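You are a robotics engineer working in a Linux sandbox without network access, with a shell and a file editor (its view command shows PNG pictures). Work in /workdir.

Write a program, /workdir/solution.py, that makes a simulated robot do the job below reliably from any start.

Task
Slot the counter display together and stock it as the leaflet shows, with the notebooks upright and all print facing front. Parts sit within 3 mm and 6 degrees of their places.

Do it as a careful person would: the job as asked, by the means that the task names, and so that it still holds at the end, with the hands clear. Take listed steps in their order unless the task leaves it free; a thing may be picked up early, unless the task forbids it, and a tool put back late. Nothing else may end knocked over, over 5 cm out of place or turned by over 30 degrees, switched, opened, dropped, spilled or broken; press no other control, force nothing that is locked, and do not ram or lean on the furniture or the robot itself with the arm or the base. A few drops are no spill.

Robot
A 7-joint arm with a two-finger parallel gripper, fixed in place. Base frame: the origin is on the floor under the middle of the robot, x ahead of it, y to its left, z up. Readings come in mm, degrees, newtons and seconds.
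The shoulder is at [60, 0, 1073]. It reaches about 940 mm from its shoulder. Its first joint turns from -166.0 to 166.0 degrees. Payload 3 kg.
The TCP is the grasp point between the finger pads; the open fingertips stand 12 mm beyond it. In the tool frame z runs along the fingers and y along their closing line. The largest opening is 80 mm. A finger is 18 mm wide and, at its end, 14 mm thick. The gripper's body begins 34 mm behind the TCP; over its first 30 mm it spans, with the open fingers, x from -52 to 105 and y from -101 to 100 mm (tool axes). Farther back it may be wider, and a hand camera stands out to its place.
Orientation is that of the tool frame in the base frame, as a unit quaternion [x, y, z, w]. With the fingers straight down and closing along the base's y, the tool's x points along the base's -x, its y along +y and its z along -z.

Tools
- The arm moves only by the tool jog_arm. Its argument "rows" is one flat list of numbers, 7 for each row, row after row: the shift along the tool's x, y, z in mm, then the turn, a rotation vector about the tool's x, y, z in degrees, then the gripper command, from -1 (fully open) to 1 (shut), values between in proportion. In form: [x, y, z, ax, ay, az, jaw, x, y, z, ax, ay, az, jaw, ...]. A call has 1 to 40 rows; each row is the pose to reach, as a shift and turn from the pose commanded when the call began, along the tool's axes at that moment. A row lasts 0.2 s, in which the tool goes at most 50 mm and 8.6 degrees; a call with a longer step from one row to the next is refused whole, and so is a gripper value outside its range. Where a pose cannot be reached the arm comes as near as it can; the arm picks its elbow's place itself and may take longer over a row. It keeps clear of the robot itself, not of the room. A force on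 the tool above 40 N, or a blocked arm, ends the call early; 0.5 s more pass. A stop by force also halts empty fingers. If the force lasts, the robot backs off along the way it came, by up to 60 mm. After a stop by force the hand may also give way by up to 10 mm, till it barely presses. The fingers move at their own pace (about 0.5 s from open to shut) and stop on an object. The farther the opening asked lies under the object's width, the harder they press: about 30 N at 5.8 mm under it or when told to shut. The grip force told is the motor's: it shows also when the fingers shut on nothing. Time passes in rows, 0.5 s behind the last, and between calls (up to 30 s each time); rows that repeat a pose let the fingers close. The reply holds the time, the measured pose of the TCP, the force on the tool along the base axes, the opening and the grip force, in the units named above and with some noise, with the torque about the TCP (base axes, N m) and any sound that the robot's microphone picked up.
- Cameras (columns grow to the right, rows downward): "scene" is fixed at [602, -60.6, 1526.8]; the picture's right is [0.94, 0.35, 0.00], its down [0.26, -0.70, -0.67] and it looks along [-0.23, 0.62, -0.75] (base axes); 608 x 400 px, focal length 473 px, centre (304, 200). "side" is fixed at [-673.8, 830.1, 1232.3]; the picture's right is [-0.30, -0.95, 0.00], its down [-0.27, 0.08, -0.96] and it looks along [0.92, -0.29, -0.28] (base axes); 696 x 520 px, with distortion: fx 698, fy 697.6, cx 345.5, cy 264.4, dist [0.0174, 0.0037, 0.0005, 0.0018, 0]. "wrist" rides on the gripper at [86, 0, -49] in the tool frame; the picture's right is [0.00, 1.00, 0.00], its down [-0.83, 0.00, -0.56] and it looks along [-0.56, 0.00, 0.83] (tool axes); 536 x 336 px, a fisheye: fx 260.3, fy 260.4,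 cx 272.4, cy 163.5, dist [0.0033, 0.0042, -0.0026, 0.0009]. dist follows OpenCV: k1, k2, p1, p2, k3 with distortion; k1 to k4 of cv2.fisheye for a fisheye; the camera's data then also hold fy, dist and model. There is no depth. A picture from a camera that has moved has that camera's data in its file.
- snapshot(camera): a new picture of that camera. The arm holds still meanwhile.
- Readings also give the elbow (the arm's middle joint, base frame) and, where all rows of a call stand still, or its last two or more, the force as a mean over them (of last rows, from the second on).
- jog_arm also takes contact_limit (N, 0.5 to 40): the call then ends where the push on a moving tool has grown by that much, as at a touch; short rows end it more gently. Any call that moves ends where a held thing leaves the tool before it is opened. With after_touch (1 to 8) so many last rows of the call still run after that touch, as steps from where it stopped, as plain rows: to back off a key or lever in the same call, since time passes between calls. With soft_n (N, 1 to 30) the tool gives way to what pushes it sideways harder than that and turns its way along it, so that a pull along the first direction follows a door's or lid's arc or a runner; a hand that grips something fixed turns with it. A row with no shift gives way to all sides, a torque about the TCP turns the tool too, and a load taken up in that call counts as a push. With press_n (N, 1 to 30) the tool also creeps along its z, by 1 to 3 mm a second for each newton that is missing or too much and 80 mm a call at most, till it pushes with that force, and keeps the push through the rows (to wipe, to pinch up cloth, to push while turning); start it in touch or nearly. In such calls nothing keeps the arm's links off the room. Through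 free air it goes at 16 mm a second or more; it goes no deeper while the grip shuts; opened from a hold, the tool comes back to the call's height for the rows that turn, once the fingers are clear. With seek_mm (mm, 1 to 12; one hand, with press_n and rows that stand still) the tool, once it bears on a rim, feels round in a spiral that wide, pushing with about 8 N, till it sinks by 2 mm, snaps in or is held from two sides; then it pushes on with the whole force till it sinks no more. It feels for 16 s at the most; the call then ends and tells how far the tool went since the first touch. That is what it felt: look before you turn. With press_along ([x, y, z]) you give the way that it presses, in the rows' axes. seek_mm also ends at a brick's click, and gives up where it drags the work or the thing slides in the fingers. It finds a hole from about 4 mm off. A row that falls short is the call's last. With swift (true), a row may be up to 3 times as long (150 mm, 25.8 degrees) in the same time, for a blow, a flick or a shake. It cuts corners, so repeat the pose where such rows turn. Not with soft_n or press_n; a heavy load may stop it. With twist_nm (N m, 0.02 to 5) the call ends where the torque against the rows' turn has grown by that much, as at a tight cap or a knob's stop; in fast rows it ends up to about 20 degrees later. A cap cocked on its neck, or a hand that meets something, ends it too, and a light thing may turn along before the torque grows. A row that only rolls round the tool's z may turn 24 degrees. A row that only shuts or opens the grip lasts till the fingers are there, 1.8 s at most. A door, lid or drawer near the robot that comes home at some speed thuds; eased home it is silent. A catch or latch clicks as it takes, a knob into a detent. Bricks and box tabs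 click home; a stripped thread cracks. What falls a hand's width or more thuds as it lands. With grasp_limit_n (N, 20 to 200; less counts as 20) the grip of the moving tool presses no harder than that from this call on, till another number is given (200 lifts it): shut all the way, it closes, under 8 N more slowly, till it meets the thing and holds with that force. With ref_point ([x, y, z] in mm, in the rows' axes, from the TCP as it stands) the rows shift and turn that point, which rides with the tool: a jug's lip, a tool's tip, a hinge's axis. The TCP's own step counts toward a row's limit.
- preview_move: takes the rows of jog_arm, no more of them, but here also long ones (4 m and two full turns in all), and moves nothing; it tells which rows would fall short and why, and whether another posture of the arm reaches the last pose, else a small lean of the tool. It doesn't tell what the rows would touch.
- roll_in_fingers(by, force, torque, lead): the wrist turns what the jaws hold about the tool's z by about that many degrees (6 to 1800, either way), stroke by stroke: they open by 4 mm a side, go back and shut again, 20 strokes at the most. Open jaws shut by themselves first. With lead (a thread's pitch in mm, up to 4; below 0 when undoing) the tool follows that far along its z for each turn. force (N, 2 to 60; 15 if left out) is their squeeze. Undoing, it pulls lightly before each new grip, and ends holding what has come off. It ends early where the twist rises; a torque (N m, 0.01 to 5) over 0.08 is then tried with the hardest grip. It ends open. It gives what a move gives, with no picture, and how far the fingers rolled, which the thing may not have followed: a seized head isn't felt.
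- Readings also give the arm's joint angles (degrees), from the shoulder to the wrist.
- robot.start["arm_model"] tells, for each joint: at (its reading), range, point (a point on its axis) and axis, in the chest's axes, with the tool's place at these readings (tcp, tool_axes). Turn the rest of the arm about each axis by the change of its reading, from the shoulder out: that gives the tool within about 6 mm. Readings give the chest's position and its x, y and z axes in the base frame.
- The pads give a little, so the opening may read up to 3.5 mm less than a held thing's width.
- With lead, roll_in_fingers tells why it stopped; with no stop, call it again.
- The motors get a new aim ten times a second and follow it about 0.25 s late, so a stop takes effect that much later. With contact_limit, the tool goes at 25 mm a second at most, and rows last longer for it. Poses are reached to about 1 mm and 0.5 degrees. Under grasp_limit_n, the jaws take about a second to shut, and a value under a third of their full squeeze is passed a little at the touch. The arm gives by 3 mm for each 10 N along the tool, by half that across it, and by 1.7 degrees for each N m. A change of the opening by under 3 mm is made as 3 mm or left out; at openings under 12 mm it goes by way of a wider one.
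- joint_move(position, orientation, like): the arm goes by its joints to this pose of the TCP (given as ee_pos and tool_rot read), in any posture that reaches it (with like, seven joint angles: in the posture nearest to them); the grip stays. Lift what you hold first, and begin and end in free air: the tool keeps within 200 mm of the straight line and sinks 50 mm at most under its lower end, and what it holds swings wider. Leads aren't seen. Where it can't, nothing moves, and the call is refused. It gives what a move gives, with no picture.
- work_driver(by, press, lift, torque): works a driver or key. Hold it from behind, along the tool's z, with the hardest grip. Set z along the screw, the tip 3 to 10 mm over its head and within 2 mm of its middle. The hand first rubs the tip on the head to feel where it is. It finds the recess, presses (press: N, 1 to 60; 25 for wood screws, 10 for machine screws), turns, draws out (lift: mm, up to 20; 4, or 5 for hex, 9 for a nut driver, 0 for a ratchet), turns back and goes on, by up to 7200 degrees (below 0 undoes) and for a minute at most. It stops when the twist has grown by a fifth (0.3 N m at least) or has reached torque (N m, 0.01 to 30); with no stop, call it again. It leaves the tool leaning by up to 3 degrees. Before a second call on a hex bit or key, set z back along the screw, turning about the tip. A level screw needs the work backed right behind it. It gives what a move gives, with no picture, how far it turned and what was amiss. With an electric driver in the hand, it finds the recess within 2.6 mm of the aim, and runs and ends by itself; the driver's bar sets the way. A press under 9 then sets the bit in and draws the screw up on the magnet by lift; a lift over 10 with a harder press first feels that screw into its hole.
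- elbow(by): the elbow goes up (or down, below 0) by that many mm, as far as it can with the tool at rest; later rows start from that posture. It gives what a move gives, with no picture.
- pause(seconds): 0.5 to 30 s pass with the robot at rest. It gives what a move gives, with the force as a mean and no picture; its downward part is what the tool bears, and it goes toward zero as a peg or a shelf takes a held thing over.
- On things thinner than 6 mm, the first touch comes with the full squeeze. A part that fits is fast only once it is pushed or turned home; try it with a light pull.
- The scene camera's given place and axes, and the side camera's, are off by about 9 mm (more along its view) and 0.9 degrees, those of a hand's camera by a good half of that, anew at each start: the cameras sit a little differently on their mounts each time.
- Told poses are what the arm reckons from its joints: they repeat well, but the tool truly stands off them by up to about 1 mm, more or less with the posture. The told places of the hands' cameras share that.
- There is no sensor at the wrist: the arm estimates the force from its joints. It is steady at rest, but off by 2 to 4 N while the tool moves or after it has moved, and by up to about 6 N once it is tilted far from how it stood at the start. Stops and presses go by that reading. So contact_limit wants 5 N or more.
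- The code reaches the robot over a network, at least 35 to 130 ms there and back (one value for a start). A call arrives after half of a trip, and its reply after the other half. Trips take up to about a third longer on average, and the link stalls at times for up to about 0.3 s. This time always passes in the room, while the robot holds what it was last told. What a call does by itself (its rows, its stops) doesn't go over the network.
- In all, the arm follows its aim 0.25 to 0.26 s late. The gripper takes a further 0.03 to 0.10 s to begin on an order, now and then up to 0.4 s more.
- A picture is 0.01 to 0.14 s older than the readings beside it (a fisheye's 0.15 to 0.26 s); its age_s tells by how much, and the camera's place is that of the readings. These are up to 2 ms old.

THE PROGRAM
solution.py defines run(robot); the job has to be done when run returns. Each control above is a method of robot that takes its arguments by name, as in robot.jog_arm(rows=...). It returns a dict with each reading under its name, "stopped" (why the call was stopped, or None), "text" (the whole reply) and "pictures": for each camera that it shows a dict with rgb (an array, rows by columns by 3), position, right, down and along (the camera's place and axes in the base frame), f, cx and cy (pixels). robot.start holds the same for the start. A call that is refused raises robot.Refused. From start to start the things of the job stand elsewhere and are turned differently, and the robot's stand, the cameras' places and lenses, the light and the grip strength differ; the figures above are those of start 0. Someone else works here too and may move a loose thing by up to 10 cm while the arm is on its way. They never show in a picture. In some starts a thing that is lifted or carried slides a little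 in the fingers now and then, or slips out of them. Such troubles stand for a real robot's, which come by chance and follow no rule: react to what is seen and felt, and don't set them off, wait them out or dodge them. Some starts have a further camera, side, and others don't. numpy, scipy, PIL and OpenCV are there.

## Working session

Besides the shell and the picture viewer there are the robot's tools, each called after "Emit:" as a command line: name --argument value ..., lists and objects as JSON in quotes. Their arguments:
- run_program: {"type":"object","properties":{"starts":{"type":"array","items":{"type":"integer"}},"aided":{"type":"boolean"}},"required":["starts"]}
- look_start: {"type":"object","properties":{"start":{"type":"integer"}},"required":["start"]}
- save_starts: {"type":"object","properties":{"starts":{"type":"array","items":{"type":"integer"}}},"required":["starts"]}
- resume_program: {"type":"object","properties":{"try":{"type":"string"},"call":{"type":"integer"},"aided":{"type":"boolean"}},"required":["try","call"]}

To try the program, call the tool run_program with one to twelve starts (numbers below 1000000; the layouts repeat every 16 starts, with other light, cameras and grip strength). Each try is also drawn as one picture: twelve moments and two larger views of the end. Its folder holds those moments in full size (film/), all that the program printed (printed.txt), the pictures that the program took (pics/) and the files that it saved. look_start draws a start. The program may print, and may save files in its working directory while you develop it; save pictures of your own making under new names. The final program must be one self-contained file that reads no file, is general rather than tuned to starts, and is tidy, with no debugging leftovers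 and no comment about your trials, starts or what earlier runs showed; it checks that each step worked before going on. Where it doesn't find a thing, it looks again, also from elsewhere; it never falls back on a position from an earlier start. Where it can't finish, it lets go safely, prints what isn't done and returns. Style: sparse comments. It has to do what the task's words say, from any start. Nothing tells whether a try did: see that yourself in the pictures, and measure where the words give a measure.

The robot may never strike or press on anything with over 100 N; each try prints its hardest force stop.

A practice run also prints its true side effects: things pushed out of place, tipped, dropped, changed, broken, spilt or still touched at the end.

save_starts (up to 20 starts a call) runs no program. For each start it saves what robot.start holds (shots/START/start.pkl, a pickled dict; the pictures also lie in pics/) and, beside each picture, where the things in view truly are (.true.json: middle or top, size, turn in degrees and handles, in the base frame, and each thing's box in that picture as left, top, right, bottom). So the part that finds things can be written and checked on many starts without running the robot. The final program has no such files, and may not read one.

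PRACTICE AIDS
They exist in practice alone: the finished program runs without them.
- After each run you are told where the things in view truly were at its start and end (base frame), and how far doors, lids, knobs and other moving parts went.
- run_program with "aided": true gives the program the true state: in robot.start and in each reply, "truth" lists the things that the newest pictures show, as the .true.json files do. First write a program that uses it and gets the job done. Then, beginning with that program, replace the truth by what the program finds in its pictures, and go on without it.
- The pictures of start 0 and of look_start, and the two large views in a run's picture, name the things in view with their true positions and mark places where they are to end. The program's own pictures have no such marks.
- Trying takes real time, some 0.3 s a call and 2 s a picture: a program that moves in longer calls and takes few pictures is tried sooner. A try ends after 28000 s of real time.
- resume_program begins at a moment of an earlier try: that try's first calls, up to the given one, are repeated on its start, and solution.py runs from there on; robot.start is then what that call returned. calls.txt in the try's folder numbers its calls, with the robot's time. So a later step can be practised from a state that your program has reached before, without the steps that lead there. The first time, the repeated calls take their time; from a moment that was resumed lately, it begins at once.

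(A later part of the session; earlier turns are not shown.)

Emit:
run_program --starts '[1,5,3,14]' --aided true

```text
start 1: the program ran to its end; ended at 631 s after 347 calls; force stops 0; side effects: none; picture: runs/009_start1/film.png
truly, at the start (base frame, mm): display plinth middle [445.0, 381.0, 766.0], turned 32.0 degrees; side board middle [495.0, 183.0, 807.0], turned -54.0 degrees; side board middle [563.0, 89.0, 807.0], turned -54.0 degrees; low cross board middle [119.0, 580.0, 772.0], turned -56.0 degrees; medium cross board middle [165.0, 611.0, 785.0], turned -56.0 degrees; tall cross board middle [215.0, 645.0, 798.0], turned -56.0 degrees; divider middle [573.0, 168.0, 800.0], turned -54.0 degrees; display notebook middle [708.0, 195.0, 811.0], turned -54.0 degrees; display notebook middle [589.0, 250.0, 811.0], turned -54.0 degrees; display notebook middle [655.0, 157.0, 811.0], turned -54.0 degrees; display notebook middle [642.0, 288.0, 811.0], turned -54.0 degrees; header sign middle [265.0, 679.0, 870.0], turned -56.0 degrees; board holder middle [194.0, 631.0, 760.0], turned -56.0 degrees
truly, at the end (base frame, mm): display plinth middle [445.0, 382.0, 766.0], turned 33.0 degrees; side board middle [376.0, 322.0, 807.0], turned 123.0 degrees; side board middle [527.0, 420.0, 807.0], turned 123.0 degrees; low cross board middle [461.0, 357.0, 786.0], turned 33.0 degrees; medium cross board middle [452.0, 371.0, 799.0], turned 33.0 degrees; tall cross board middle [443.0, 386.0, 812.0], turned 33.0 degrees; divider middle [452.0, 371.0, 834.0], turned 123.0 degrees; display notebook middle [419.0, 339.0, 825.0], turned 33.0 degrees; display notebook middle [494.0, 389.0, 825.0], turned 33.0 degrees; display notebook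 middle [411.0, 354.0, 855.0], turned 33.0 degrees; display notebook middle [485.0, 403.0, 855.0], turned 33.0 degrees; header sign middle [432.0, 403.0, 870.0], turned 33.0 degrees; book holder middle [601.0, 188.0, 752.0], turned -54.0 degrees; leaflet middle [625.0, 674.0, 873.0], turned -46.0 degrees
side board TRUTH 7 header off [0.40 -2.60 0.00] tilt 1
medium cross board TRUTH 29 header off [0.80 0.40 0.10] tilt 1
tall cross board TRUTH 37 board holder off [2.10 -2.30 0.00] tilt 0
tall cross board TRUTH 38 board holder off [0.40 -0.40 0.00] tilt 0
divider TRUTH 50 low cross board off [-0.50 -3.00 -0.20] tilt 0; medium cross board off [-0.30 -3.10 -0.10] tilt 0
divider TRUTH 51 side board off [0.40 3.20 -0.00] tilt 0; side board off [0.00 2.60 -0.10] tilt 0; low cross board off [-0.70 0.20 -0.00] tilt 0; medium cross board off [-1.00 -0.10 -0.00] tilt 0
green notebook TRUTH 56 side board off [-1.00 0.80 -0.00] tilt 0; side board off [-0.80 -0.00 0.00] tilt 0
black notebook trouble not seated
header TRUTH 81 header off [0.40 -5.40 6.00] tilt 3
header trouble not seated
header end 347 calls 82 pictures 631.40 s; real 875.45 cpu 37.08

start 5: the program ran to its end; ended at 650 s after 374 calls; force stops 0; side effects: none; picture: runs/009_start5/film.png
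truly, at the start (base frame, mm): display plinth middle [433.0, 454.0, 766.0], turned -129.0 degrees; side board middle [475.0, 165.0, 807.0], turned -45.0 degrees; side board middle [557.0, 84.0, 807.0], turned -45.0 degrees; low cross board middle [155.0, 600.0, 772.0], turned -9.0 degrees; medium cross board middle [164.0, 655.0, 785.0], turned -9.0 degrees; tall cross board middle [173.0, 714.0, 798.0], turned -9.0 degrees; divider middle [555.0, 163.0, 800.0], turned -45.0 degrees; display notebook middle [683.0, 212.0, 811.0], turned -45.0 degrees; display notebook middle [557.0, 246.0, 811.0], turned -45.0 degrees; display notebook middle [637.0, 166.0, 811.0], turned -45.0 degrees; display notebook middle [602.0, 292.0, 811.0], turned -45.0 degrees; header sign middle [183.0, 775.0, 870.0], turned -9.0 degrees; board holder middle [169.0, 689.0, 760.0], turned -9.0 degrees
truly, at the end (base frame, mm): display plinth middle [433.0, 454.0, 766.0], turned -129.0 degrees; side board middle [480.0, 530.0, 807.0], turned -39.0 degrees; side board middle [365.0, 391.0, 807.0], turned -39.0 degrees; low cross board middle [410.0, 472.0, 786.0], turned -130.0 degrees; medium cross board middle [423.0, 461.0, 799.0], turned -130.0 degrees; tall cross board middle [436.0, 450.0, 812.0], turned -129.0 degrees; divider middle [423.0, 461.0, 834.0], turned -39.0 degrees; display notebook middle [445.0, 503.0, 825.0], turned -129.0 degrees; display notebook middle [387.0, 433.0, 825.0], turned -129.0 degrees; display notebook middle [458.0, 491.0, 855.0], turned -129.0 degrees; display notebook middle [400.0, 421.0, 855.0], turned -129.0 degrees; header sign middle [452.0, 438.0, 870.0], turned -129.0 degrees; leaflet middle [598.0, 735.0, 873.0], turned -47.0 degrees
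low cross board TRUTH 23 low cross board off [-2.50 0.60 -0.10] tilt 0
low cross board TRUTH 26 side board off [1.20 2.60 -0.10] tilt 2
medium cross board TRUTH 31 side board off [0.10 -0.20 0.00] tilt 2
tall cross board TRUTH 33 low cross board off [0.60 -0.60 0.10] tilt 0
tall cross board TRUTH 35 header off [0.80 2.40 0.00] tilt 1
tall cross board trouble not seated
tall cross board TRUTH 40 tall cross board off [-1.30 -0.40 -3.00] tilt 3
tall cross board TRUTH 41 tall cross board off [-0.10 -0.10 -0.00] tilt 3
tall cross board TRUTH 45 side board off [-1.20 -2.40 -0.00] tilt 2
divider TRUTH 50 side board off [-0.90 0.10 0.00] tilt 2; medium cross board off [0.90 -2.70 -0.10] tilt 0
divider TRUTH 51 medium cross board off [0.90 1.50 -0.00] tilt 0
green notebook TRUTH 57 medium cross board off [-0.60 -0.70 -0.00] tilt 0
blue notebook TRUTH 66 green notebook off [3.60 -1.60 -0.40] tilt 0; red notebook off [0.40 -0.20 -2.60] tilt 0
blue notebook TRUTH 70 green notebook off [0.30 -1.30 -0.50] tilt 0
blue notebook TRUTH 71 red notebook off [1.10 -1.50 -0.50] tilt 0
black notebook TRUTH 72 green notebook off [3.20 -1.70 -0.50] tilt 0
black notebook TRUTH 76 green notebook off [-0.40 -1.50 -0.50] tilt 0
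black notebook TRUTH 77 red notebook off [-1.60 -0.90 -0.50] tilt 0
header TRUTH 80 header off [0.70 -0.40 -1.20] tilt 1
header TRUTH 84 header off [-0.20 -6.50 6.00] tilt 3
header trouble not seated
header end 374 calls 85 pictures 650.40 s; real 908.91 cpu 39.82

start 3: the program ran to its end; ended at 30 s after 17 calls; force stops 0; side effects: none; picture: runs/009_start3/film.png
truly, at the start (base frame, mm): display plinth middle [556.0, 527.0, 766.0], turned 120.0 degrees; side board middle [618.0, 272.0, 807.0], turned -42.0 degrees; side board middle [704.0, 194.0, 807.0], turned -42.0 degrees; low cross board middle [289.0, 637.0, 772.0], turned -16.0 degrees; medium cross board middle [304.0, 690.0, 785.0], turned -16.0 degrees; tall cross board middle [320.0, 747.0, 798.0], turned -16.0 degrees; divider middle [698.0, 273.0, 800.0], turned -42.0 degrees; display notebook middle [825.0, 327.0, 811.0], turned -42.0 degrees; display notebook middle [697.0, 356.0, 811.0], turned -42.0 degrees; display notebook middle [781.0, 279.0, 811.0], turned -42.0 degrees; display notebook middle [740.0, 404.0, 811.0], turned -42.0 degrees; header sign middle [337.0, 807.0, 870.0], turned -16.0 degrees
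truly, at the end (base frame, mm): display plinth middle [556.0, 527.0, 766.0], turned 120.0 degrees; side board middle [618.0, 272.0, 807.0], turned -42.0 degrees; side board middle [704.0, 194.0, 807.0], turned -42.0 degrees; low cross board middle [289.0, 637.0, 772.0], turned -16.0 degrees; medium cross board middle [304.0, 690.0, 785.0], turned -16.0 degrees; tall cross board middle [320.0, 747.0, 798.0], turned -16.0 degrees; divider middle [698.0, 273.0, 800.0], turned -42.0 degrees; display notebook middle [825.0, 327.0, 811.0], turned -42.0 degrees; display notebook middle [697.0, 356.0, 811.0], turned -42.0 degrees; display notebook middle [781.0, 279.0, 811.0], turned -42.0 degrees; display notebook middle [740.0, 404.0, 811.0], turned -42.0 degrees; header sign middle [337.0, 807.0, 870.0], turned -16.0 degrees; leaflet middle [759.0, 625.0, 873.0], turned -46.0 degrees; book holder middle [722.0, 299.0, 752.0], turned -42.0 degrees; board holder middle [314.0, 723.0, 760.0], turned -16.0 degrees
Stopped: the plinth was lost from sight
Not done: side board
Not done: side board
Not done: low cross board
Not done: medium cross board
Not done: tall cross board
Not done: divider
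Not done: green notebook
Not done: red notebook
Not done: blue notebook
Not done: black notebook
Not done: header
 end 17 calls 7 pictures 30.30 s; real 18.82 cpu 2.29

start 14: the program ran to its end; ended at 111 s after 68 calls; force stops 0; side effects: none; picture: runs/009_start14/film.png
truly, at the start (base frame, mm): display plinth middle [322.0, 447.0, 766.0], turned -139.0 degrees; side board middle [404.0, 233.0, 807.0], turned -34.0 degrees; side board middle [500.0, 168.0, 807.0], turned -34.0 degrees; low cross board middle [124.0, 641.0, 772.0], turned -50.0 degrees; medium cross board middle [166.0, 676.0, 785.0], turned -50.0 degrees; tall cross board middle [212.0, 715.0, 798.0], turned -50.0 degrees; divider middle [482.0, 246.0, 800.0], turned -34.0 degrees; display notebook middle [600.0, 318.0, 811.0], turned -34.0 degrees; display notebook middle [469.0, 328.0, 811.0], turned -34.0 degrees; display notebook middle [563.0, 264.0, 811.0], turned -34.0 degrees; display notebook middle [505.0, 382.0, 811.0], turned -34.0 degrees; header sign middle [259.0, 755.0, 870.0], turned -50.0 degrees
truly, at the end (base frame, mm): display plinth middle [322.0, 447.0, 766.0], turned -139.0 degrees; side board middle [381.0, 516.0, 807.0], turned -49.0 degrees; side board middle [500.0, 168.0, 807.0], turned -34.0 degrees; low cross board middle [124.0, 641.0, 772.0], turned -50.0 degrees; medium cross board middle [166.0, 676.0, 785.0], turned -50.0 degrees; tall cross board middle [212.0, 715.0, 798.0], turned -50.0 degrees; divider middle [482.0, 246.0, 800.0], turned -34.0 degrees; display notebook middle [600.0, 318.0, 811.0], turned -34.0 degrees; display notebook middle [469.0, 328.0, 811.0], turned -34.0 degrees; display notebook middle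 [563.0, 264.0, 811.0], turned -34.0 degrees; display notebook middle [505.0, 382.0, 811.0], turned -34.0 degrees; header sign middle [259.0, 755.0, 870.0], turned -50.0 degrees; book holder middle [502.0, 275.0, 752.0], turned -34.0 degrees
side board TRUTH 7 tall cross board off [1.80 2.10 -0.00] tilt 0
Stopped: the side board is not where it was
Not done: side board
Not done: low cross board
Not done: medium cross board
Not done: tall cross board
Not done: divider
Not done: green notebook
Not done: red notebook
Not done: blue notebook
Not done: black notebook
Not done: header
side board end 68 calls 16 pictures 110.70 s; real 147.41 cpu 11.83
```

```bash
cd /workdir/runs; grep -v "^settle\|^look\|^way\|^stop" 009_start1/notes.txt | cut -c1-170 | sed -n '8,400p'
```

```text
found board holder [194.05 631.55 -55.94]
find leaflet [[0.94 0.79] [0.41 0.79] [0.53 0.75] [0.23 0.74] [0.52 0.74] [0.56 0.71]]
found leaflet [558.68 609.77 -45.47]
===== side board 26.90
choose side board [[12.17 8.00] [12.17 8.00]]
TRUTH 7 header off [0.40 -2.60 0.00] tilt 1
track book holder [-0.47 -0.47 0.10] 0.89 1025 [0.69 0.72 0.45 0.91 0.95 0.98 0.96 0.97]
track book holder [-0.76 -0.32 -0.19] 0.89 1205 [0.71 0.90 0.51 0.96 0.94 0.85 0.99 0.00]
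part [0.64 -0.01 -0.05 0.07 0.06 0.01]
taken [-0.72 0.40 -0.08 -0.03 0.29 -0.17] 25.10 [33.00 12.50 -11.70 142.00 6.20 26.00 -109.60]
hold [0.48 -0.54 0.42 0.00 -0.11 -0.08] 0.84 4.10
track plinth [-0.11 -0.70 -0.48] 0.92 371 [0.92]
track plinth [0.28 0.64 0.57] 0.93 546 [0.93]
hold [0.10 -0.55 0.23 0.00 -0.06 -0.07] 0.89 4.10
hover [1.71 -0.49 -8.51]
track plinth [0.08 0.06 -0.03] 0.94 538 [0.94]
hold [0.04 -0.55 0.23 0.00 -0.02 -0.09] 0.84 4.10
hover [0.33 1.08 0.79]
insert [0.00 0.00] 13.26 [0.22 -0.27 -13.26 -0.12 0.05 0.22] [2.30 1.20 2.10]
insert [0.00 0.45] 12.96 [0.12 0.25 -12.96 -0.12 0.05 0.22] [0.20 -0.30 0.60]
insert [0.00 -0.45] -0.44 [-0.43 1.04 0.45 -0.03 -0.27 0.12] [0.80 -0.30 3.30]
track plinth [0.04 -0.33 0.01] 0.92 731 [0.92 0.92]
seated [-0.97 -0.24 -0.39 0.05 -0.03 -0.01] 0.92
===== side board 90.80
choose side board [[12.09 8.00] [12.09 8.00]]
track book holder [1.40 0.58 0.17] 0.89 1302 [0.70 0.63 0.91 0.95 0.98 0.98 0.93]
track book holder [-0.64 -0.32 -0.11] 0.86 1611 [0.72 0.36 0.91 0.95 0.99 0.61 0.97]
part [-0.07 -0.40 0.01 -1.14 -0.01 0.02]
taken [0.60 -0.12 0.01 0.05 -0.04 0.06] 25.40 [11.90 17.70 -3.60 132.70 1.10 30.70 -118.20]
hold [0.43 -0.50 0.24 0.15 -0.19 -0.09] 0.81 4.10
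track plinth [-0.09 -0.37 0.13] 0.85 521 [0.87 0.81]
track plinth [-0.02 0.25 -0.18] 0.87 778 [0.94 0.76]
hold [0.66 -0.54 0.38 -0.05 -0.15 -0.02] 0.77 4.10
hover [-0.14 -0.42 -8.81]
track plinth [0.22 -0.22 0.08] 0.86 770 [0.92 0.75]
hold [1.11 -0.51 0.60 -0.03 0.04 -0.14] 0.79 4.10
hover [-0.66 -0.25 0.29]
insert [0.00 0.00] -0.20 [-0.41 -0.10 0.20 -0.23 0.19 -0.14] [1.60 -0.60 0.20]
track plinth [0.06 0.07 0.00] 0.83 887 [0.88 0.68 0.89]
seated [0.17 -0.16 0.14 0.09 -0.05 0.19] 0.89
===== low cross board 141.40
choose low cross board [[2.50 11.06] [2.50 11.06] [-99 11.06] [-99 11.06]]
track board holder [-0.10 -0.29 -0.01] 0.86 1226 [0.88 0.86 0.88 0.90 0.75]
track board holder [-1.02 -0.28 0.16] 0.77 932 [0.71 0.76 0.87 0.73 0.00]
part [-0.01 -0.12 0.01 0.06 0.06 -0.03]
taken [0.57 -0.15 -0.31 -0.13 -0.13 0.09] 24.80 [54.50 33.70 25.80 122.40 -29.20 30.00 -22.00]
hold [1.02 -0.52 0.42 0.06 -0.50 0.05] 0.61 4.10
track plinth [-0.38 0.91 -0.07] 0.86 539 [0.90 0.85 0.76]
track plinth [0.13 -0.61 0.02] 0.80 671 [0.86 0.39 0.77]
hold [0.85 -0.55 0.06 -0.05 0.18 0.04] 0.81 4.10
hover [0.30 -1.04 -8.21]
insert [0.00 0.00] 19.95 [1.00 0.53 -19.95 0.23 0.23 0.36] [0.80 0.60 1.20]
insert [0.00 0.90] 16.94 [0.60 -0.55 -16.94 -0.22 -0.26 -0.23] [1.60 2.90 0.60]
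insert [0.00 1.80] 0.04 [0.01 -1.75 -0.05 -0.04 -0.08 -0.34] [-0.10 1.20 0.40]
track plinth [-0.50 0.68 0.29] 0.81 978 [0.85 0.63 0.90 0.64]
seated [0.94 -0.12 -0.33 -2.52 -0.08 -0.04] 0.64
===== medium cross board 197.50
choose medium cross board [[2.57 12.75] [2.57 12.75] [-99 12.75] [-99 12.75]]
track board holder [0.86 -0.39 0.04] 0.82 1135 [0.78 0.73 0.92 0.84]
track board holder [-0.23 -0.23 -0.19] 0.76 1141 [0.68 0.78 0.93 0.79]
part [0.48 0.22 -0.03 0.05 0.01 0.15]
taken [0.32 0.87 -0.71 0.15 -0.30 -0.33] 25.00 [52.00 34.60 26.30 115.10 -25.90 36.00 -28.30]
TRUTH 29 header off [0.80 0.40 0.10] tilt 1
hold [0.82 -0.54 0.59 -0.00 -0.79 0.04] 0.73 4.10
track plinth [0.54 0.38 0.05] 0.78 547 [0.91 0.72 0.63 0.65]
track plinth [-0.15 -0.45 0.02] 0.79 711 [0.86 0.52 0.65 0.82]
hold [0.34 -0.57 0.11 -0.06 0.11 0.06] 0.67 4.10
hover [1.17 -0.14 -8.88]
insert [0.00 0.00] 70.62 [0.43 0.41 -70.62 -0.18 0.11 0.17] [1.40 0.90 0.60]
insert [0.00 0.90] 19.12 [0.11 -1.13 -19.11 -0.19 -0.25 0.06] [1.30 1.00 0.40]
insert [0.00 1.80] 0.02 [0.66 -1.76 -0.01 -0.19 -0.25 0.03] [0.70 0.20 0.00]
track plinth [-0.27 0.36 0.06] 0.76 939 [0.79 0.50 0.91 0.45 0.83]
seated [0.73 0.58 -0.05 0.04 0.15 0.11] 0.83
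===== tall cross board 253.60
choose tall cross board [[-4.90 16.01] [-99 -99] [-99 -99] [-99 16.01] [4.86 16.01] [-99 -99] [-99 -99] [-99 16.01]]
track board holder [0.15 0.24 -0.25] 0.86 502 [0.91 0.96 0.77]
track board holder [0.10 -0.17 0.18] 0.78 981 [0.84 0.82 0.41]
part [-0.02 0.06 -0.01 -0.06 0.00 0.06]
taken [0.31 0.21 -0.94 -0.20 -0.18 0.13] 24.80 [32.40 34.70 36.60 121.70 56.80 18.30 -116.60]
hold [0.80 -0.52 0.60 0.09 0.34 -0.02] 0.79 4.10
track board holder [-1.20 1.73 -0.01] 0.83 93 [0.00 0.83]
TRUTH 37 board holder off [2.10 -2.30 0.00] tilt 0
track board holder [1.70 -1.93 0.29] 0.71 1014 [0.80 0.46]
hold [1.14 -0.54 0.48 0.13 0.08 -0.04] 0.80 4.10
hover [-7.85 -0.68 -4.96]
TRUTH 38 board holder off [0.40 -0.40 0.00] tilt 0
track board holder [0.13 0.44 -0.01] 0.68 1038 [0.76 0.42]
hold [1.37 -0.53 0.40 0.07 0.06 -0.03] 0.81 4.10
hover [-0.58 0.60 -0.80]
insert [0.00 0.00] 16.11 [-9.94 0.02 -12.69 -0.11 -0.06 -0.45] [0.60 2.70 -0.50]
insert [0.00 0.45] 16.11 [-10.06 -0.82 -12.59 -0.14 -0.09 -0.06] [1.90 1.20 0.20]
insert [0.00 -0.45] -0.09 [0.06 0.38 0.07 0.15 -0.06 0.27] [0.60 1.30 1.40]
track board holder [-0.27 -0.10 -0.09] 0.85 871 [0.84 0.91 0.78]
seated [0.30 -0.08 0.37 -0.11 0.04 -0.01] 0.91
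choose tall cross board [[13.34 16.00] [13.34 16.00]]
track board holder [-0.61 -0.14 -0.05] 0.84 948 [0.82 0.95 0.81]
track board holder [0.06 0.06 -0.10] 0.82 1119 [0.81 0.88 0.65]
part [0.21 -0.23 -0.06 -0.26 0.03 0.13]
taken [-0.19 -0.16 -0.21 0.15 -0.01 0.00] 25.20 [35.30 34.40 46.20 122.60 -39.90 39.30 -15.20]
hold [4.04 -0.53 1.87 0.04 -3.47 0.12] 0.73 4.10
track plinth [0.50 0.75 -0.14] 0.66 644 [0.88 0.52 0.53 0.58 0.46]
track plinth [0.16 -0.72 0.15] 0.67 849 [0.89 0.44 0.64 0.52 0.44]
hold [1.35 -0.55 0.34 -0.02 -0.05 0.04] 0.78 4.10
hover [-0.48 -0.96 -9.77]
insert [0.00 0.00] -0.53 [-0.70 0.48 0.53 -0.27 -0.12 0.01] [0.60 -0.30 2.20]
track plinth [-0.11 -0.09 0.01] 0.62 951 [0.79 0.47 0.75 0.39 0.50 0.76]
seated [0.37 -0.41 0.15 -0.13 0.07 0.10] 0.76
===== divider 356.40
choose divider [[2.43 16.76] [2.43 16.76]]
track book holder [-0.19 -0.04 -0.01] 0.89 1183 [0.75 0.54 0.95 0.95 0.97 0.92]
track book holder [-0.25 -0.84 -0.05] 0.89 1544 [0.77 0.32 0.99 0.99 0.74 0.96]
part [0.38 0.00 -0.02 0.01 0.03 0.00]
taken [0.61 1.18 0.08 0.15 -0.17 0.04] 24.60 [-30.30 30.20 45.50 126.40 -36.60 37.00 -84.00]
hold [0.93 -0.58 0.61 -0.02 -0.41 -0.00] 0.77 4.10
track plinth [0.06 0.52 0.08] 0.76 654 [0.93 0.66 0.84 0.38 0.64 0.67]
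TRUTH 50 low cross board off [-0.50 -3.00 -0.20] tilt 0; medium cross board off [-0.30 -3.10 -0.10] tilt 0
track plinth [0.22 -0.42 -0.07] 0.84 726 [0.86 0.81 0.93 0.94 0.63 0.69]
hold [0.26 -0.57 0.33 0.03 -0.48 -0.05] 0.73 4.10
hover [0.14 0.92 -8.76]
insert [0.00 0.00] 0.15 [-0.04 0.21 -0.15 -0.13 -0.03 -0.07] [0.30 -0.80 1.90]
TRUTH 51 side board off [0.40 3.20 -0.00] tilt 0; side board off [0.00 2.60 -0.10] tilt 0; low cross board off [-0.70 0.20 -0.00] tilt 0; medium cross board off [-1.00 -0
track plinth [0.01 -0.21 0.01] 0.86 814 [0.94 0.76 0.92 0.00 0.00 0.73 0.89]
seated [0.23 -0.12 0.31 0.14 0.13 0.18] 0.89
===== green notebook 404.70
choose green notebook [[13.01 12.72]]
track book holder [0.57 0.68 -0.09] 0.91 798 [0.77 0.99 0.93 0.97 0.90]
track book holder [0.53 -0.18 0.04] 0.87 1500 [0.73 0.88 0.96 0.95 0.92]
part [-0.51 -0.05 -0.04 0.04 0.05 0.25]
taken [-0.51 0.70 0.43 0.29 0.17 -0.10] 24.70 [-105.80 -37.60 129.50 117.50 42.30 44.60 -128.40]
hold [-0.13 -0.47 -0.25 0.00 -0.54 -0.03] 0.84 8.20
track plinth [-0.27 0.74 -0.06] 0.69 576 [0.87 0.59 0.64 0.41 0.32 0.65 0.78]
TRUTH 56 side board off [-1.00 0.80 -0.00] tilt 0; side board off [-0.80 -0.00 0.00] tilt 0
track plinth [0.14 -0.38 -0.01] 0.73 735 [0.78 0.51 0.67 0.75 0.44 0.80 0.80]
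hold [0.61 -0.56 0.11 0.01 -0.82 0.06] 0.66 8.20
hover [-0.45 0.39 -8.98]
insert [0.00 0.00] -0.22 [-0.28 -0.22 0.22 -0.07 0.03 -0.15] [1.90 0.10 0.40]
track plinth [-0.54 -0.09 0.11] 0.69 1144 [0.62 0.68 0.75 0.61 0.32 0.64 0.58 0.86]
seated [0.62 -0.02 0.29 0.06 -0.12 -0.05] 0.86
===== red notebook 452.60
choose red notebook [[12.95 10.12]]
track book holder [0.17 0.11 0.08] 0.92 1116 [0.86 0.95 0.98 0.98]
track book holder [-0.42 -0.21 -0.09] 0.92 1456 [0.80 0.97 0.94 0.97]
part [0.25 0.19 0.02 0.05 -0.03 0.11]
taken [-0.06 0.10 -0.15 -0.04 0.00 0.05] 24.80 [-121.20 -53.50 127.70 94.10 48.90 57.80 -135.90]
hold [0.57 -0.40 1.13 0.03 0.05 -0.21] 0.86 8.20
track plinth [0.46 0.50 0.02] 0.65 527 [0.74 0.59 0.00 0.46 0.28 0.73 0.62 0.95]
track plinth [-0.32 -0.58 -0.05] 0.76 664 [0.84 0.60 0.00 0.77 0.15 0.84 0.66 0.98]
hold [1.08 0.44 2.10 0.10 0.64 -1.53] 0.65 8.20
hover [1.42 -0.69 -8.77]
insert [0.00 0.00] -0.23 [-0.12 0.66 0.23 0.06 0.19 -0.26] [0.90 0.60 2.40]
track plinth [-0.10 0.20 0.05] 0.76 928 [0.64 0.64 0.00 0.57 0.00 0.57 0.65 0.96 0.85]
seated [-0.08 -1.21 0.74 0.12 0.29 0.60] 0.85
===== blue notebook 499.10
choose blue notebook [[13.08 19.25]]
track book holder [0.04 0.50 -0.00] 0.89 1002 [0.80 0.99 0.96]
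track book holder [-0.13 -0.39 0.05] 0.85 1340 [0.73 0.96 0.96]
part [0.20 0.03 -0.03 0.06 -0.03 0.07]
taken [-0.30 -0.32 1.02 -0.09 -0.02 -0.09] 25.00 [-116.70 -43.20 126.90 110.00 45.10 50.60 -139.00]
hold [0.26 -0.51 0.14 0.14 -0.30 0.06] 0.86 8.20
track plinth [0.13 0.40 -0.06] 0.79 534 [0.78 0.61 0.00 0.55 0.57 0.64 0.65 0.97 0.97]
track plinth [0.02 -0.27 -0.02] 0.82 594 [0.91 0.58 0.00 0.33 0.37 0.87 0.71 0.96 0.95]
hold [0.63 -0.53 -0.00 -0.01 -0.89 -0.06] 0.71 8.20
hover [0.34 0.60 -9.02]
insert [0.00 0.00] -0.28 [0.59 0.48 0.28 -0.28 0.21 -0.01] [1.20 1.10 1.20]
track plinth [0.27 -0.28 0.01] 0.82 994 [0.98 0.60 0.00 0.51 0.00 0.62 0.58 0.91 0.94 0.85]
seated [-0.34 -0.26 -2.19 -0.33 0.07 0.12] 0.94
===== black notebook 543.20
choose black notebook [[13.03 17.95]]
track book holder [-0.77 0.18 0.02] 0.91 617 [0.86 0.99]
track book holder [-0.70 -0.92 -0.02] 0.88 988 [0.84 0.93]
part [1.45 0.27 -0.14 0.06 -0.01 0.10]
taken [-0.14 -0.56 0.06 -0.19 -0.02 -0.08] 24.80 [-107.50 -49.30 126.00 101.80 48.20 55.30 -127.70]
hold [-0.39 -0.59 -0.15 -0.01 -0.30 0.15] 0.87 8.20
track plinth [-0.08 0.43 -0.03] 0.83 704 [0.85 0.62 0.74 0.63 0.57 0.78 0.74 0.98 0.00 0.93]
track plinth [0.18 -0.30 -0.01] 0.79 865 [0.87 0.49 0.66 0.55 0.32 0.70 0.75 0.97 0.00 0.97]
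hold [0.21 -0.54 -0.01 -0.01 -0.75 -0.05] 0.68 8.20
hover [0.58 0.33 -8.76]
insert [0.00 0.00] -0.23 [-0.24 0.08 0.23 0.07 -0.23 -0.08] [1.50 -0.50 0.90]
track plinth [-0.48 -0.48 0.07] 0.77 1273 [0.86 0.44 0.74 0.53 0.43 0.64 0.57 0.88 0.93 0.91 0.54]
seated [-0.81 0.81 -2.82 -0.65 -0.69 -0.34] 0.91
trouble not seated
===== header 588.10
choose header [[13.82 6.74] [-99 6.74]]
track board holder [0.64 -0.16 0.24] 0.80 846 [0.88 0.64]
track board holder [0.23 0.22 -0.09] 0.75 939 [0.83 0.58]
part [0.15 -0.01 0.92 1.07 -0.11 0.13]
taken [-0.12 0.58 0.07 0.24 0.01 -0.03] 25.00 [-62.40 -44.60 120.00 92.50 40.60 66.30 -75.90]
hold [0.22 -0.74 0.24 -0.21 0.10 0.10] 0.74 4.10
track plinth [0.69 1.03 -0.07] 0.86 856 [0.95 0.53 0.79 0.73 0.47 0.49 0.69 0.94 0.95 0.98 0.97]
track plinth [-0.70 -0.69 0.06] 0.83 1186 [0.89 0.47 0.73 0.50 0.38 0.59 0.81 0.94 0.85 0.99 0.83]
hold [0.74 -0.87 0.43 -0.30 0.11 0.27] 0.51 4.10
hover [-0.69 0.10 -9.03]
insert [0.00 0.00] 6.41 [0.56 0.46 -6.41 -0.04 -0.22 0.20] [1.20 0.00 0.90]
TRUTH 81 header off [0.40 -5.40 6.00] tilt 3
track plinth [0.37 0.03 -0.03] 0.72 1378 [0.94 0.61 0.67 0.78 0.42 0.58 0.63 0.80 0.86 0.97 0.82 0.23]
seated [-2.68 -2.42 1.75 0.70 -0.64 0.64] 0.23
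trouble not seated
end 347 calls 82 pictures 631.40 s; real 875.45 cpu 37.08
```

View /workdir/runs/009_start5/film.png

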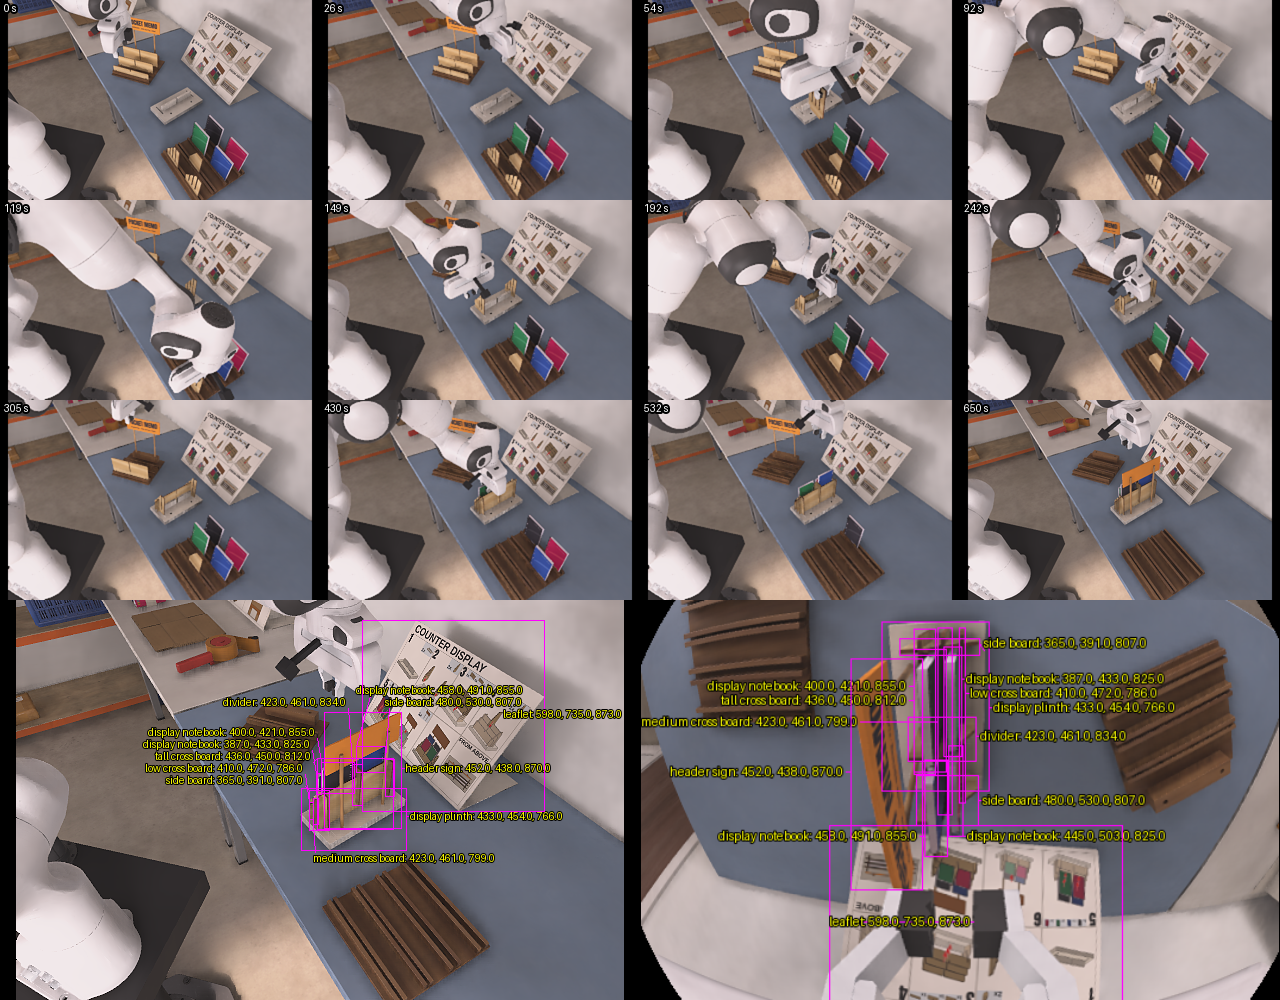

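```bash
cd /workdir/runs; cat 009_start3/notes.txt; grep -v "^settle" 009_start14/notes.txt | cut -c1-170 | tail -32; grep  "^insert\|^=====\|^hover\|^lens\|^seated\|^hold" 009_start5/notes.txt | cut -c1-110
```

```text
look 0 call 4 t 8.00 [269.72 474.93 1129.68]
look 1 call 6 t 10.60 [480.72 307.34 1129.89]
look 2 call 8 t 13.20 [576.34 56.75 1130.36]
find plinth [[0.81 0.48] [0.14 0.46] [0.39 0.46] [0.37 0.46] [0.32 0.45] [0.15 0.44]]
look 3 call 10 t 18.10 [515.04 553.86 1051.67]
look 4 call 12 t 21.50 [525.81 504.92 1140.11]
look 5 call 14 t 25.00 [575.44 499.67 1049.42]
look 6 call 16 t 28.60 [532.09 517.06 1050.42]
find plinth [[0.31 0.43] [0.28 0.42] [0.50 0.40] [0.17 0.40] [0.20 0.40] [0.26 0.40]]
end 17 calls 7 pictures 30.30 s; real 18.82 cpu 2.29
hold [-0.88 1.16 0.54 -0.14 0.19 0.28] 0.76 4.00
look 10 call 30 t 56.60 [392.70 499.06 1124.30]
track plinth [-0.16 0.90 0.12] 0.93 383 [0.93]
way 2 8.00
look 11 call 32 t 60.40 [393.93 499.42 874.31]
track plinth [-0.66 -0.65 -0.18] 0.87 562 [0.87]
hold [-0.14 1.15 0.69 -0.28 -0.55 0.16] 0.70 4.00
hover [1.23 -0.28 -8.97]
look 12 call 36 t 65.20 [393.19 499.72 865.49]
track plinth [0.18 -0.10 0.02] 0.81 568 [0.81]
hold [0.13 1.14 0.83 -0.25 -0.27 0.11] 0.70 4.00
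hover [-0.15 -0.47 -0.32]
stop stopped in row 3: the force on the tool changed by as much as was asked; the commanded pose now lies on the row's line, as far along as the tool got [393.90 501.00 8
insert [0.00 0.00] 13.32 [-0.10 -0.30 -13.32 -0.18 -0.00 -0.11] [-1.80 1.00 0.30]
stop stopped in row 3: the force on the tool changed by as much as was asked; the commanded pose now lies on the row's line, as far along as the tool got [394.00 501.50 8
insert [0.00 0.45] 13.11 [-0.41 -0.70 -13.11 0.29 -0.09 -0.11] [-0.10 1.40 -0.80]
stop stopped in row 3: the force on the tool changed by as much as was asked; the commanded pose now lies on the row's line, as far along as the tool got [394.30 500.50 8
insert [0.00 -0.45] 12.92 [0.53 -0.26 -12.92 -0.13 0.11 0.40] [0.00 -0.10 0.20]
stop stopped in row 2: the force on the tool changed by as much as was asked; the commanded pose now lies on the row's line, as far along as the tool got [393.70 500.40 8
insert [0.80 0.00] 12.82 [0.22 0.25 -12.82 -0.13 0.10 -0.21] [-0.90 -0.20 0.30]
insert [-0.80 0.00] -1.58 [-0.20 -0.45 1.58 -0.12 -0.15 0.04] [-0.80 0.80 4.20]
look 13 call 61 t 97.00 [351.89 464.72 911.84]
track plinth [0.27 0.03 0.14] 0.91 761 [0.91 0.91]
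seated [-0.38 0.39 -0.11 -0.21 0.16 -0.01] 0.91
===== side board 97.00
choose side board [[12.22 8.00] [12.22 -99]]
look 14 call 65 t 104.30 [516.61 158.15 1074.78]
track book holder [1.63 -1.37 0.06] 0.88 1329 [0.78 0.53 0.89 0.88 0.99 0.91 0.92]
way 2 44.70
look 15 call 67 t 107.70 [517.34 155.53 885.01]
track book holder [-1.14 1.05 -0.13] 0.87 1586 [0.75 0.22 0.87 0.84 0.99 0.94 0.87]
end 68 calls 16 pictures 110.70 s; real 147.41 cpu 11.83
lens [2.67 2.95 -1.37 0.30 0.43 -0.19] [0.92 0.98 0.95 0.99]
===== side board 26.40
hold [-2.06 0.90 0.17 0.06 0.74 0.38] 0.83 4.00
hold [-2.82 0.99 -1.17 -0.24 -1.77 0.13] 0.84 4.00
hover [1.60 1.72 -9.12]
hold [-2.87 1.04 -1.20 -0.38 -1.83 0.00] 0.74 4.00
hover [0.53 -0.25 0.71]
insert [0.00 0.00] 13.24 [-0.25 0.10 -13.24 -0.28 -0.11 0.00] [0.30 -0.10 1.90]
insert [0.00 0.45] 13.24 [0.27 -1.63 -13.23 -0.18 -0.15 0.00] [0.80 -0.30 3.30]
insert [0.00 -0.45] 13.24 [0.20 0.64 -13.25 0.30 0.16 -0.00] [-0.60 0.30 1.70]
insert [0.80 0.00] 12.84 [0.40 -0.05 -12.84 0.20 0.20 -0.00] [0.20 0.40 0.20]
insert [-0.80 0.00] -0.76 [-0.68 -0.79 0.76 -0.28 -0.11 0.00] [-1.30 -0.20 3.10]
seated [-0.00 0.51 0.47 -0.19 -0.21 -0.27] 0.93
===== side board 100.70
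hold [-1.29 0.85 0.04 0.05 -0.21 0.24] 0.91 4.00
hold [-0.39 0.77 0.31 -0.15 -0.73 0.21] 0.82 4.00
hover [0.34 0.52 -8.23]
hold [-0.30 0.79 0.44 -0.09 -0.63 0.19] 0.69 4.00
hover [0.64 0.12 -0.92]
insert [0.00 0.00] 14.27 [0.09 0.08 -14.27 0.04 0.15 0.06] [0.20 0.70 2.90]
insert [0.00 0.45] 0.37 [0.37 -1.23 -0.37 -0.11 0.08 0.06] [-0.40 -0.40 2.20]
seated [0.35 0.56 0.09 -0.13 -0.16 0.11] 0.88
===== low cross board 146.90
hold [0.04 -0.43 0.09 -0.18 -0.02 -0.60] 0.49 3.40
hold [-0.29 -0.82 0.19 -0.09 -0.08 0.04] 0.85 3.40
hover [-0.12 1.01 -8.72]
insert [0.00 0.00] -0.22 [-0.40 0.10 0.22 0.09 0.10 0.29] [0.70 0.20 2.50]
seated [-0.62 -0.73 0.27 -1.71 0.59 0.19] 0.53
===== medium cross board 196.50
hold [-0.67 0.84 -0.03 0.12 -1.48 -0.17] 0.90 3.40
hold [-1.37 0.69 0.49 -0.29 -0.37 0.09] 0.79 3.40
hover [0.72 0.96 -9.28]
insert [0.00 0.00] 84.99 [-0.25 -0.71 -84.99 0.04 -0.12 -0.06] [-0.10 -0.70 0.30]
insert [0.00 0.90] -0.11 [-0.23 -0.74 0.11 -0.01 -0.02 -0.06] [-0.10 -2.40 1.30]
seated [-0.71 0.52 0.49 0.69 0.14 0.23] 0.80
===== tall cross board 247.30
hold [-0.93 0.80 -0.58 -0.00 -1.21 -0.01] 0.94 4.00
hold [-0.76 0.77 -0.33 -0.00 -0.79 0.01] 0.95 4.00
hover [6.54 -1.72 -6.23]
hold [-0.86 0.69 -0.48 -0.37 -0.86 0.01] 0.91 4.00
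hover [-0.17 0.51 -0.00]
insert [0.00 0.00] 15.51 [10.26 0.22 -11.64 0.11 0.30 0.11] [0.30 -0.30 1.80]
insert [0.00 0.45] -0.59 [-0.57 -1.12 0.30 -0.02 0.05 0.06] [-0.40 0.30 1.70]
seated [0.93 -0.47 2.93 -0.23 1.09 0.33] 0.55
hold [0.56 0.50 2.74 0.11 -6.27 -0.76] 0.74 4.00
hold [0.56 0.62 0.43 -0.44 -0.10 0.15] 0.81 4.00
hover [0.30 0.66 -9.46]
insert [0.00 0.00] 19.77 [-0.27 0.15 -19.77 0.08 -0.12 -0.15] [-0.80 -0.10 1.60]
insert [0.00 0.90] -0.23 [-0.69 -1.00 0.23 -0.02 0.09 -0.05] [-0.30 0.10 1.30]
seated [0.23 0.79 0.19 -0.10 -0.09 0.06] 0.52
===== divider 349.90
hold [-0.98 0.86 -0.25 0.05 0.12 0.26] 0.93 4.00
hold [-0.47 0.81 -0.01 -0.05 -0.23 0.22] 0.93 4.00
hover [2.32 -0.06 -9.48]
hold [-0.66 0.83 -0.09 -0.07 -0.30 0.16] 0.94 4.00
hover [-0.41 -0.14 -0.18]
insert [0.00 0.00] 0.31 [-0.36 -0.39 -0.31 -0.33 -0.23 0.07] [-0.10 -0.40 1.90]
seated [-0.19 -0.43 -0.45 -0.20 -0.21 0.23] 0.94
===== green notebook 392.90
hold [0.24 0.61 1.58 -0.12 -0.04 0.10] 0.84 8.20
hold [0.27 0.67 0.52 -0.24 -1.26 -0.03] 0.57 8.20
hover [1.64 -1.15 -9.29]
hold [0.03 0.72 0.69 -0.10 -0.90 -0.07] 0.63 8.20
hover [0.73 -0.14 0.04]
insert [0.00 0.00] -0.43 [0.25 -0.03 0.43 -0.17 -0.10 0.18] [-0.30 0.20 3.60]
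seated [0.69 -1.47 1.01 -0.34 -0.35 0.20] 0.89
===== red notebook 436.20
hold [0.21 0.62 1.50 -0.13 -0.09 0.08] 0.85 8.20
hold [0.14 0.70 0.53 -0.19 -1.12 -0.05] 0.72 8.20
hover [-0.51 1.22 -9.13]
insert [0.00 0.00] -0.06 [-1.05 0.04 0.06 -0.09 -0.30 -0.06] [-2.10 -0.60 2.70]
seated [-0.89 -1.54 2.07 0.13 0.12 0.53] 0.88
===== blue notebook 483.10
hold [0.73 0.67 1.14 -0.16 0.01 0.04] 0.82 8.20
hold [0.39 0.58 0.27 -0.22 -0.81 0.15] 0.70 8.20
hover [0.61 -0.05 -8.61]
insert [0.00 0.00] -0.19 [-0.71 -0.03 0.20 0.20 0.15 0.02] [-0.10 0.10 2.30]
seated [-0.31 0.75 -0.30 -0.37 -0.43 -0.34] 0.95
===== black notebook 527.50
hold [0.53 0.75 0.91 -0.16 -0.17 -0.08] 0.80 8.20
hold [0.54 0.68 0.69 -0.16 -0.49 -0.04] 0.67 8.20
hover [0.51 -0.05 -8.25]
insert [0.00 0.00] -0.26 [0.19 0.65 0.26 0.06 -0.19 0.24] [0.10 -0.50 1.70]
seated [0.35 -0.08 -1.13 -0.46 -0.60 -0.03] 0.90
===== header 569.40
hold [2.72 -0.24 3.57 -0.20 0.41 0.50] 0.70 4.00
hold [-0.72 0.60 -1.11 -0.47 -0.25 0.29] 0.58 4.00
hover [2.40 2.29 -8.82]
hold [-0.33 0.42 -0.28 -0.56 0.01 0.39] 0.54 4.00
hover [-0.55 0.79 0.10]
insert [0.00 0.00] 21.24 [-0.27 -0.40 -21.24 0.40 -0.08 -0.03] [-0.50 -1.30 2.50]
insert [0.00 1.50] 21.13 [-0.74 -1.44 -21.12 -0.02 -0.27 0.48] [-1.10 -0.90 1.30]
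insert [0.00 -1.50] 19.23 [-0.24 1.54 -19.25 -0.02 -0.27 0.33] [-1.10 0.20 1.60]
insert [1.50 0.00] 21.13 [1.25 0.03 -21.13 0.04 -0.12 0.33] [-2.40 -1.00 2.70]
insert [-1.50 0.00] 20.93 [-1.19 -0.55 -20.93 0.04 -0.12 -0.18] [-1.30 0.10 1.10]
insert [0.00 3.00] 20.83 [-0.42 -2.61 -20.81 -0.01 -0.01 0.33] [0.20 -0.30 1.40]
insert [0.00 -3.00] 6.73 [-0.30 2.09 -6.76 0.04 -0.12 -0.18] [0.70 -1.00 1.90]
seated [-3.59 -2.04 3.10 0.22 -0.47 1.06] 0.28
```

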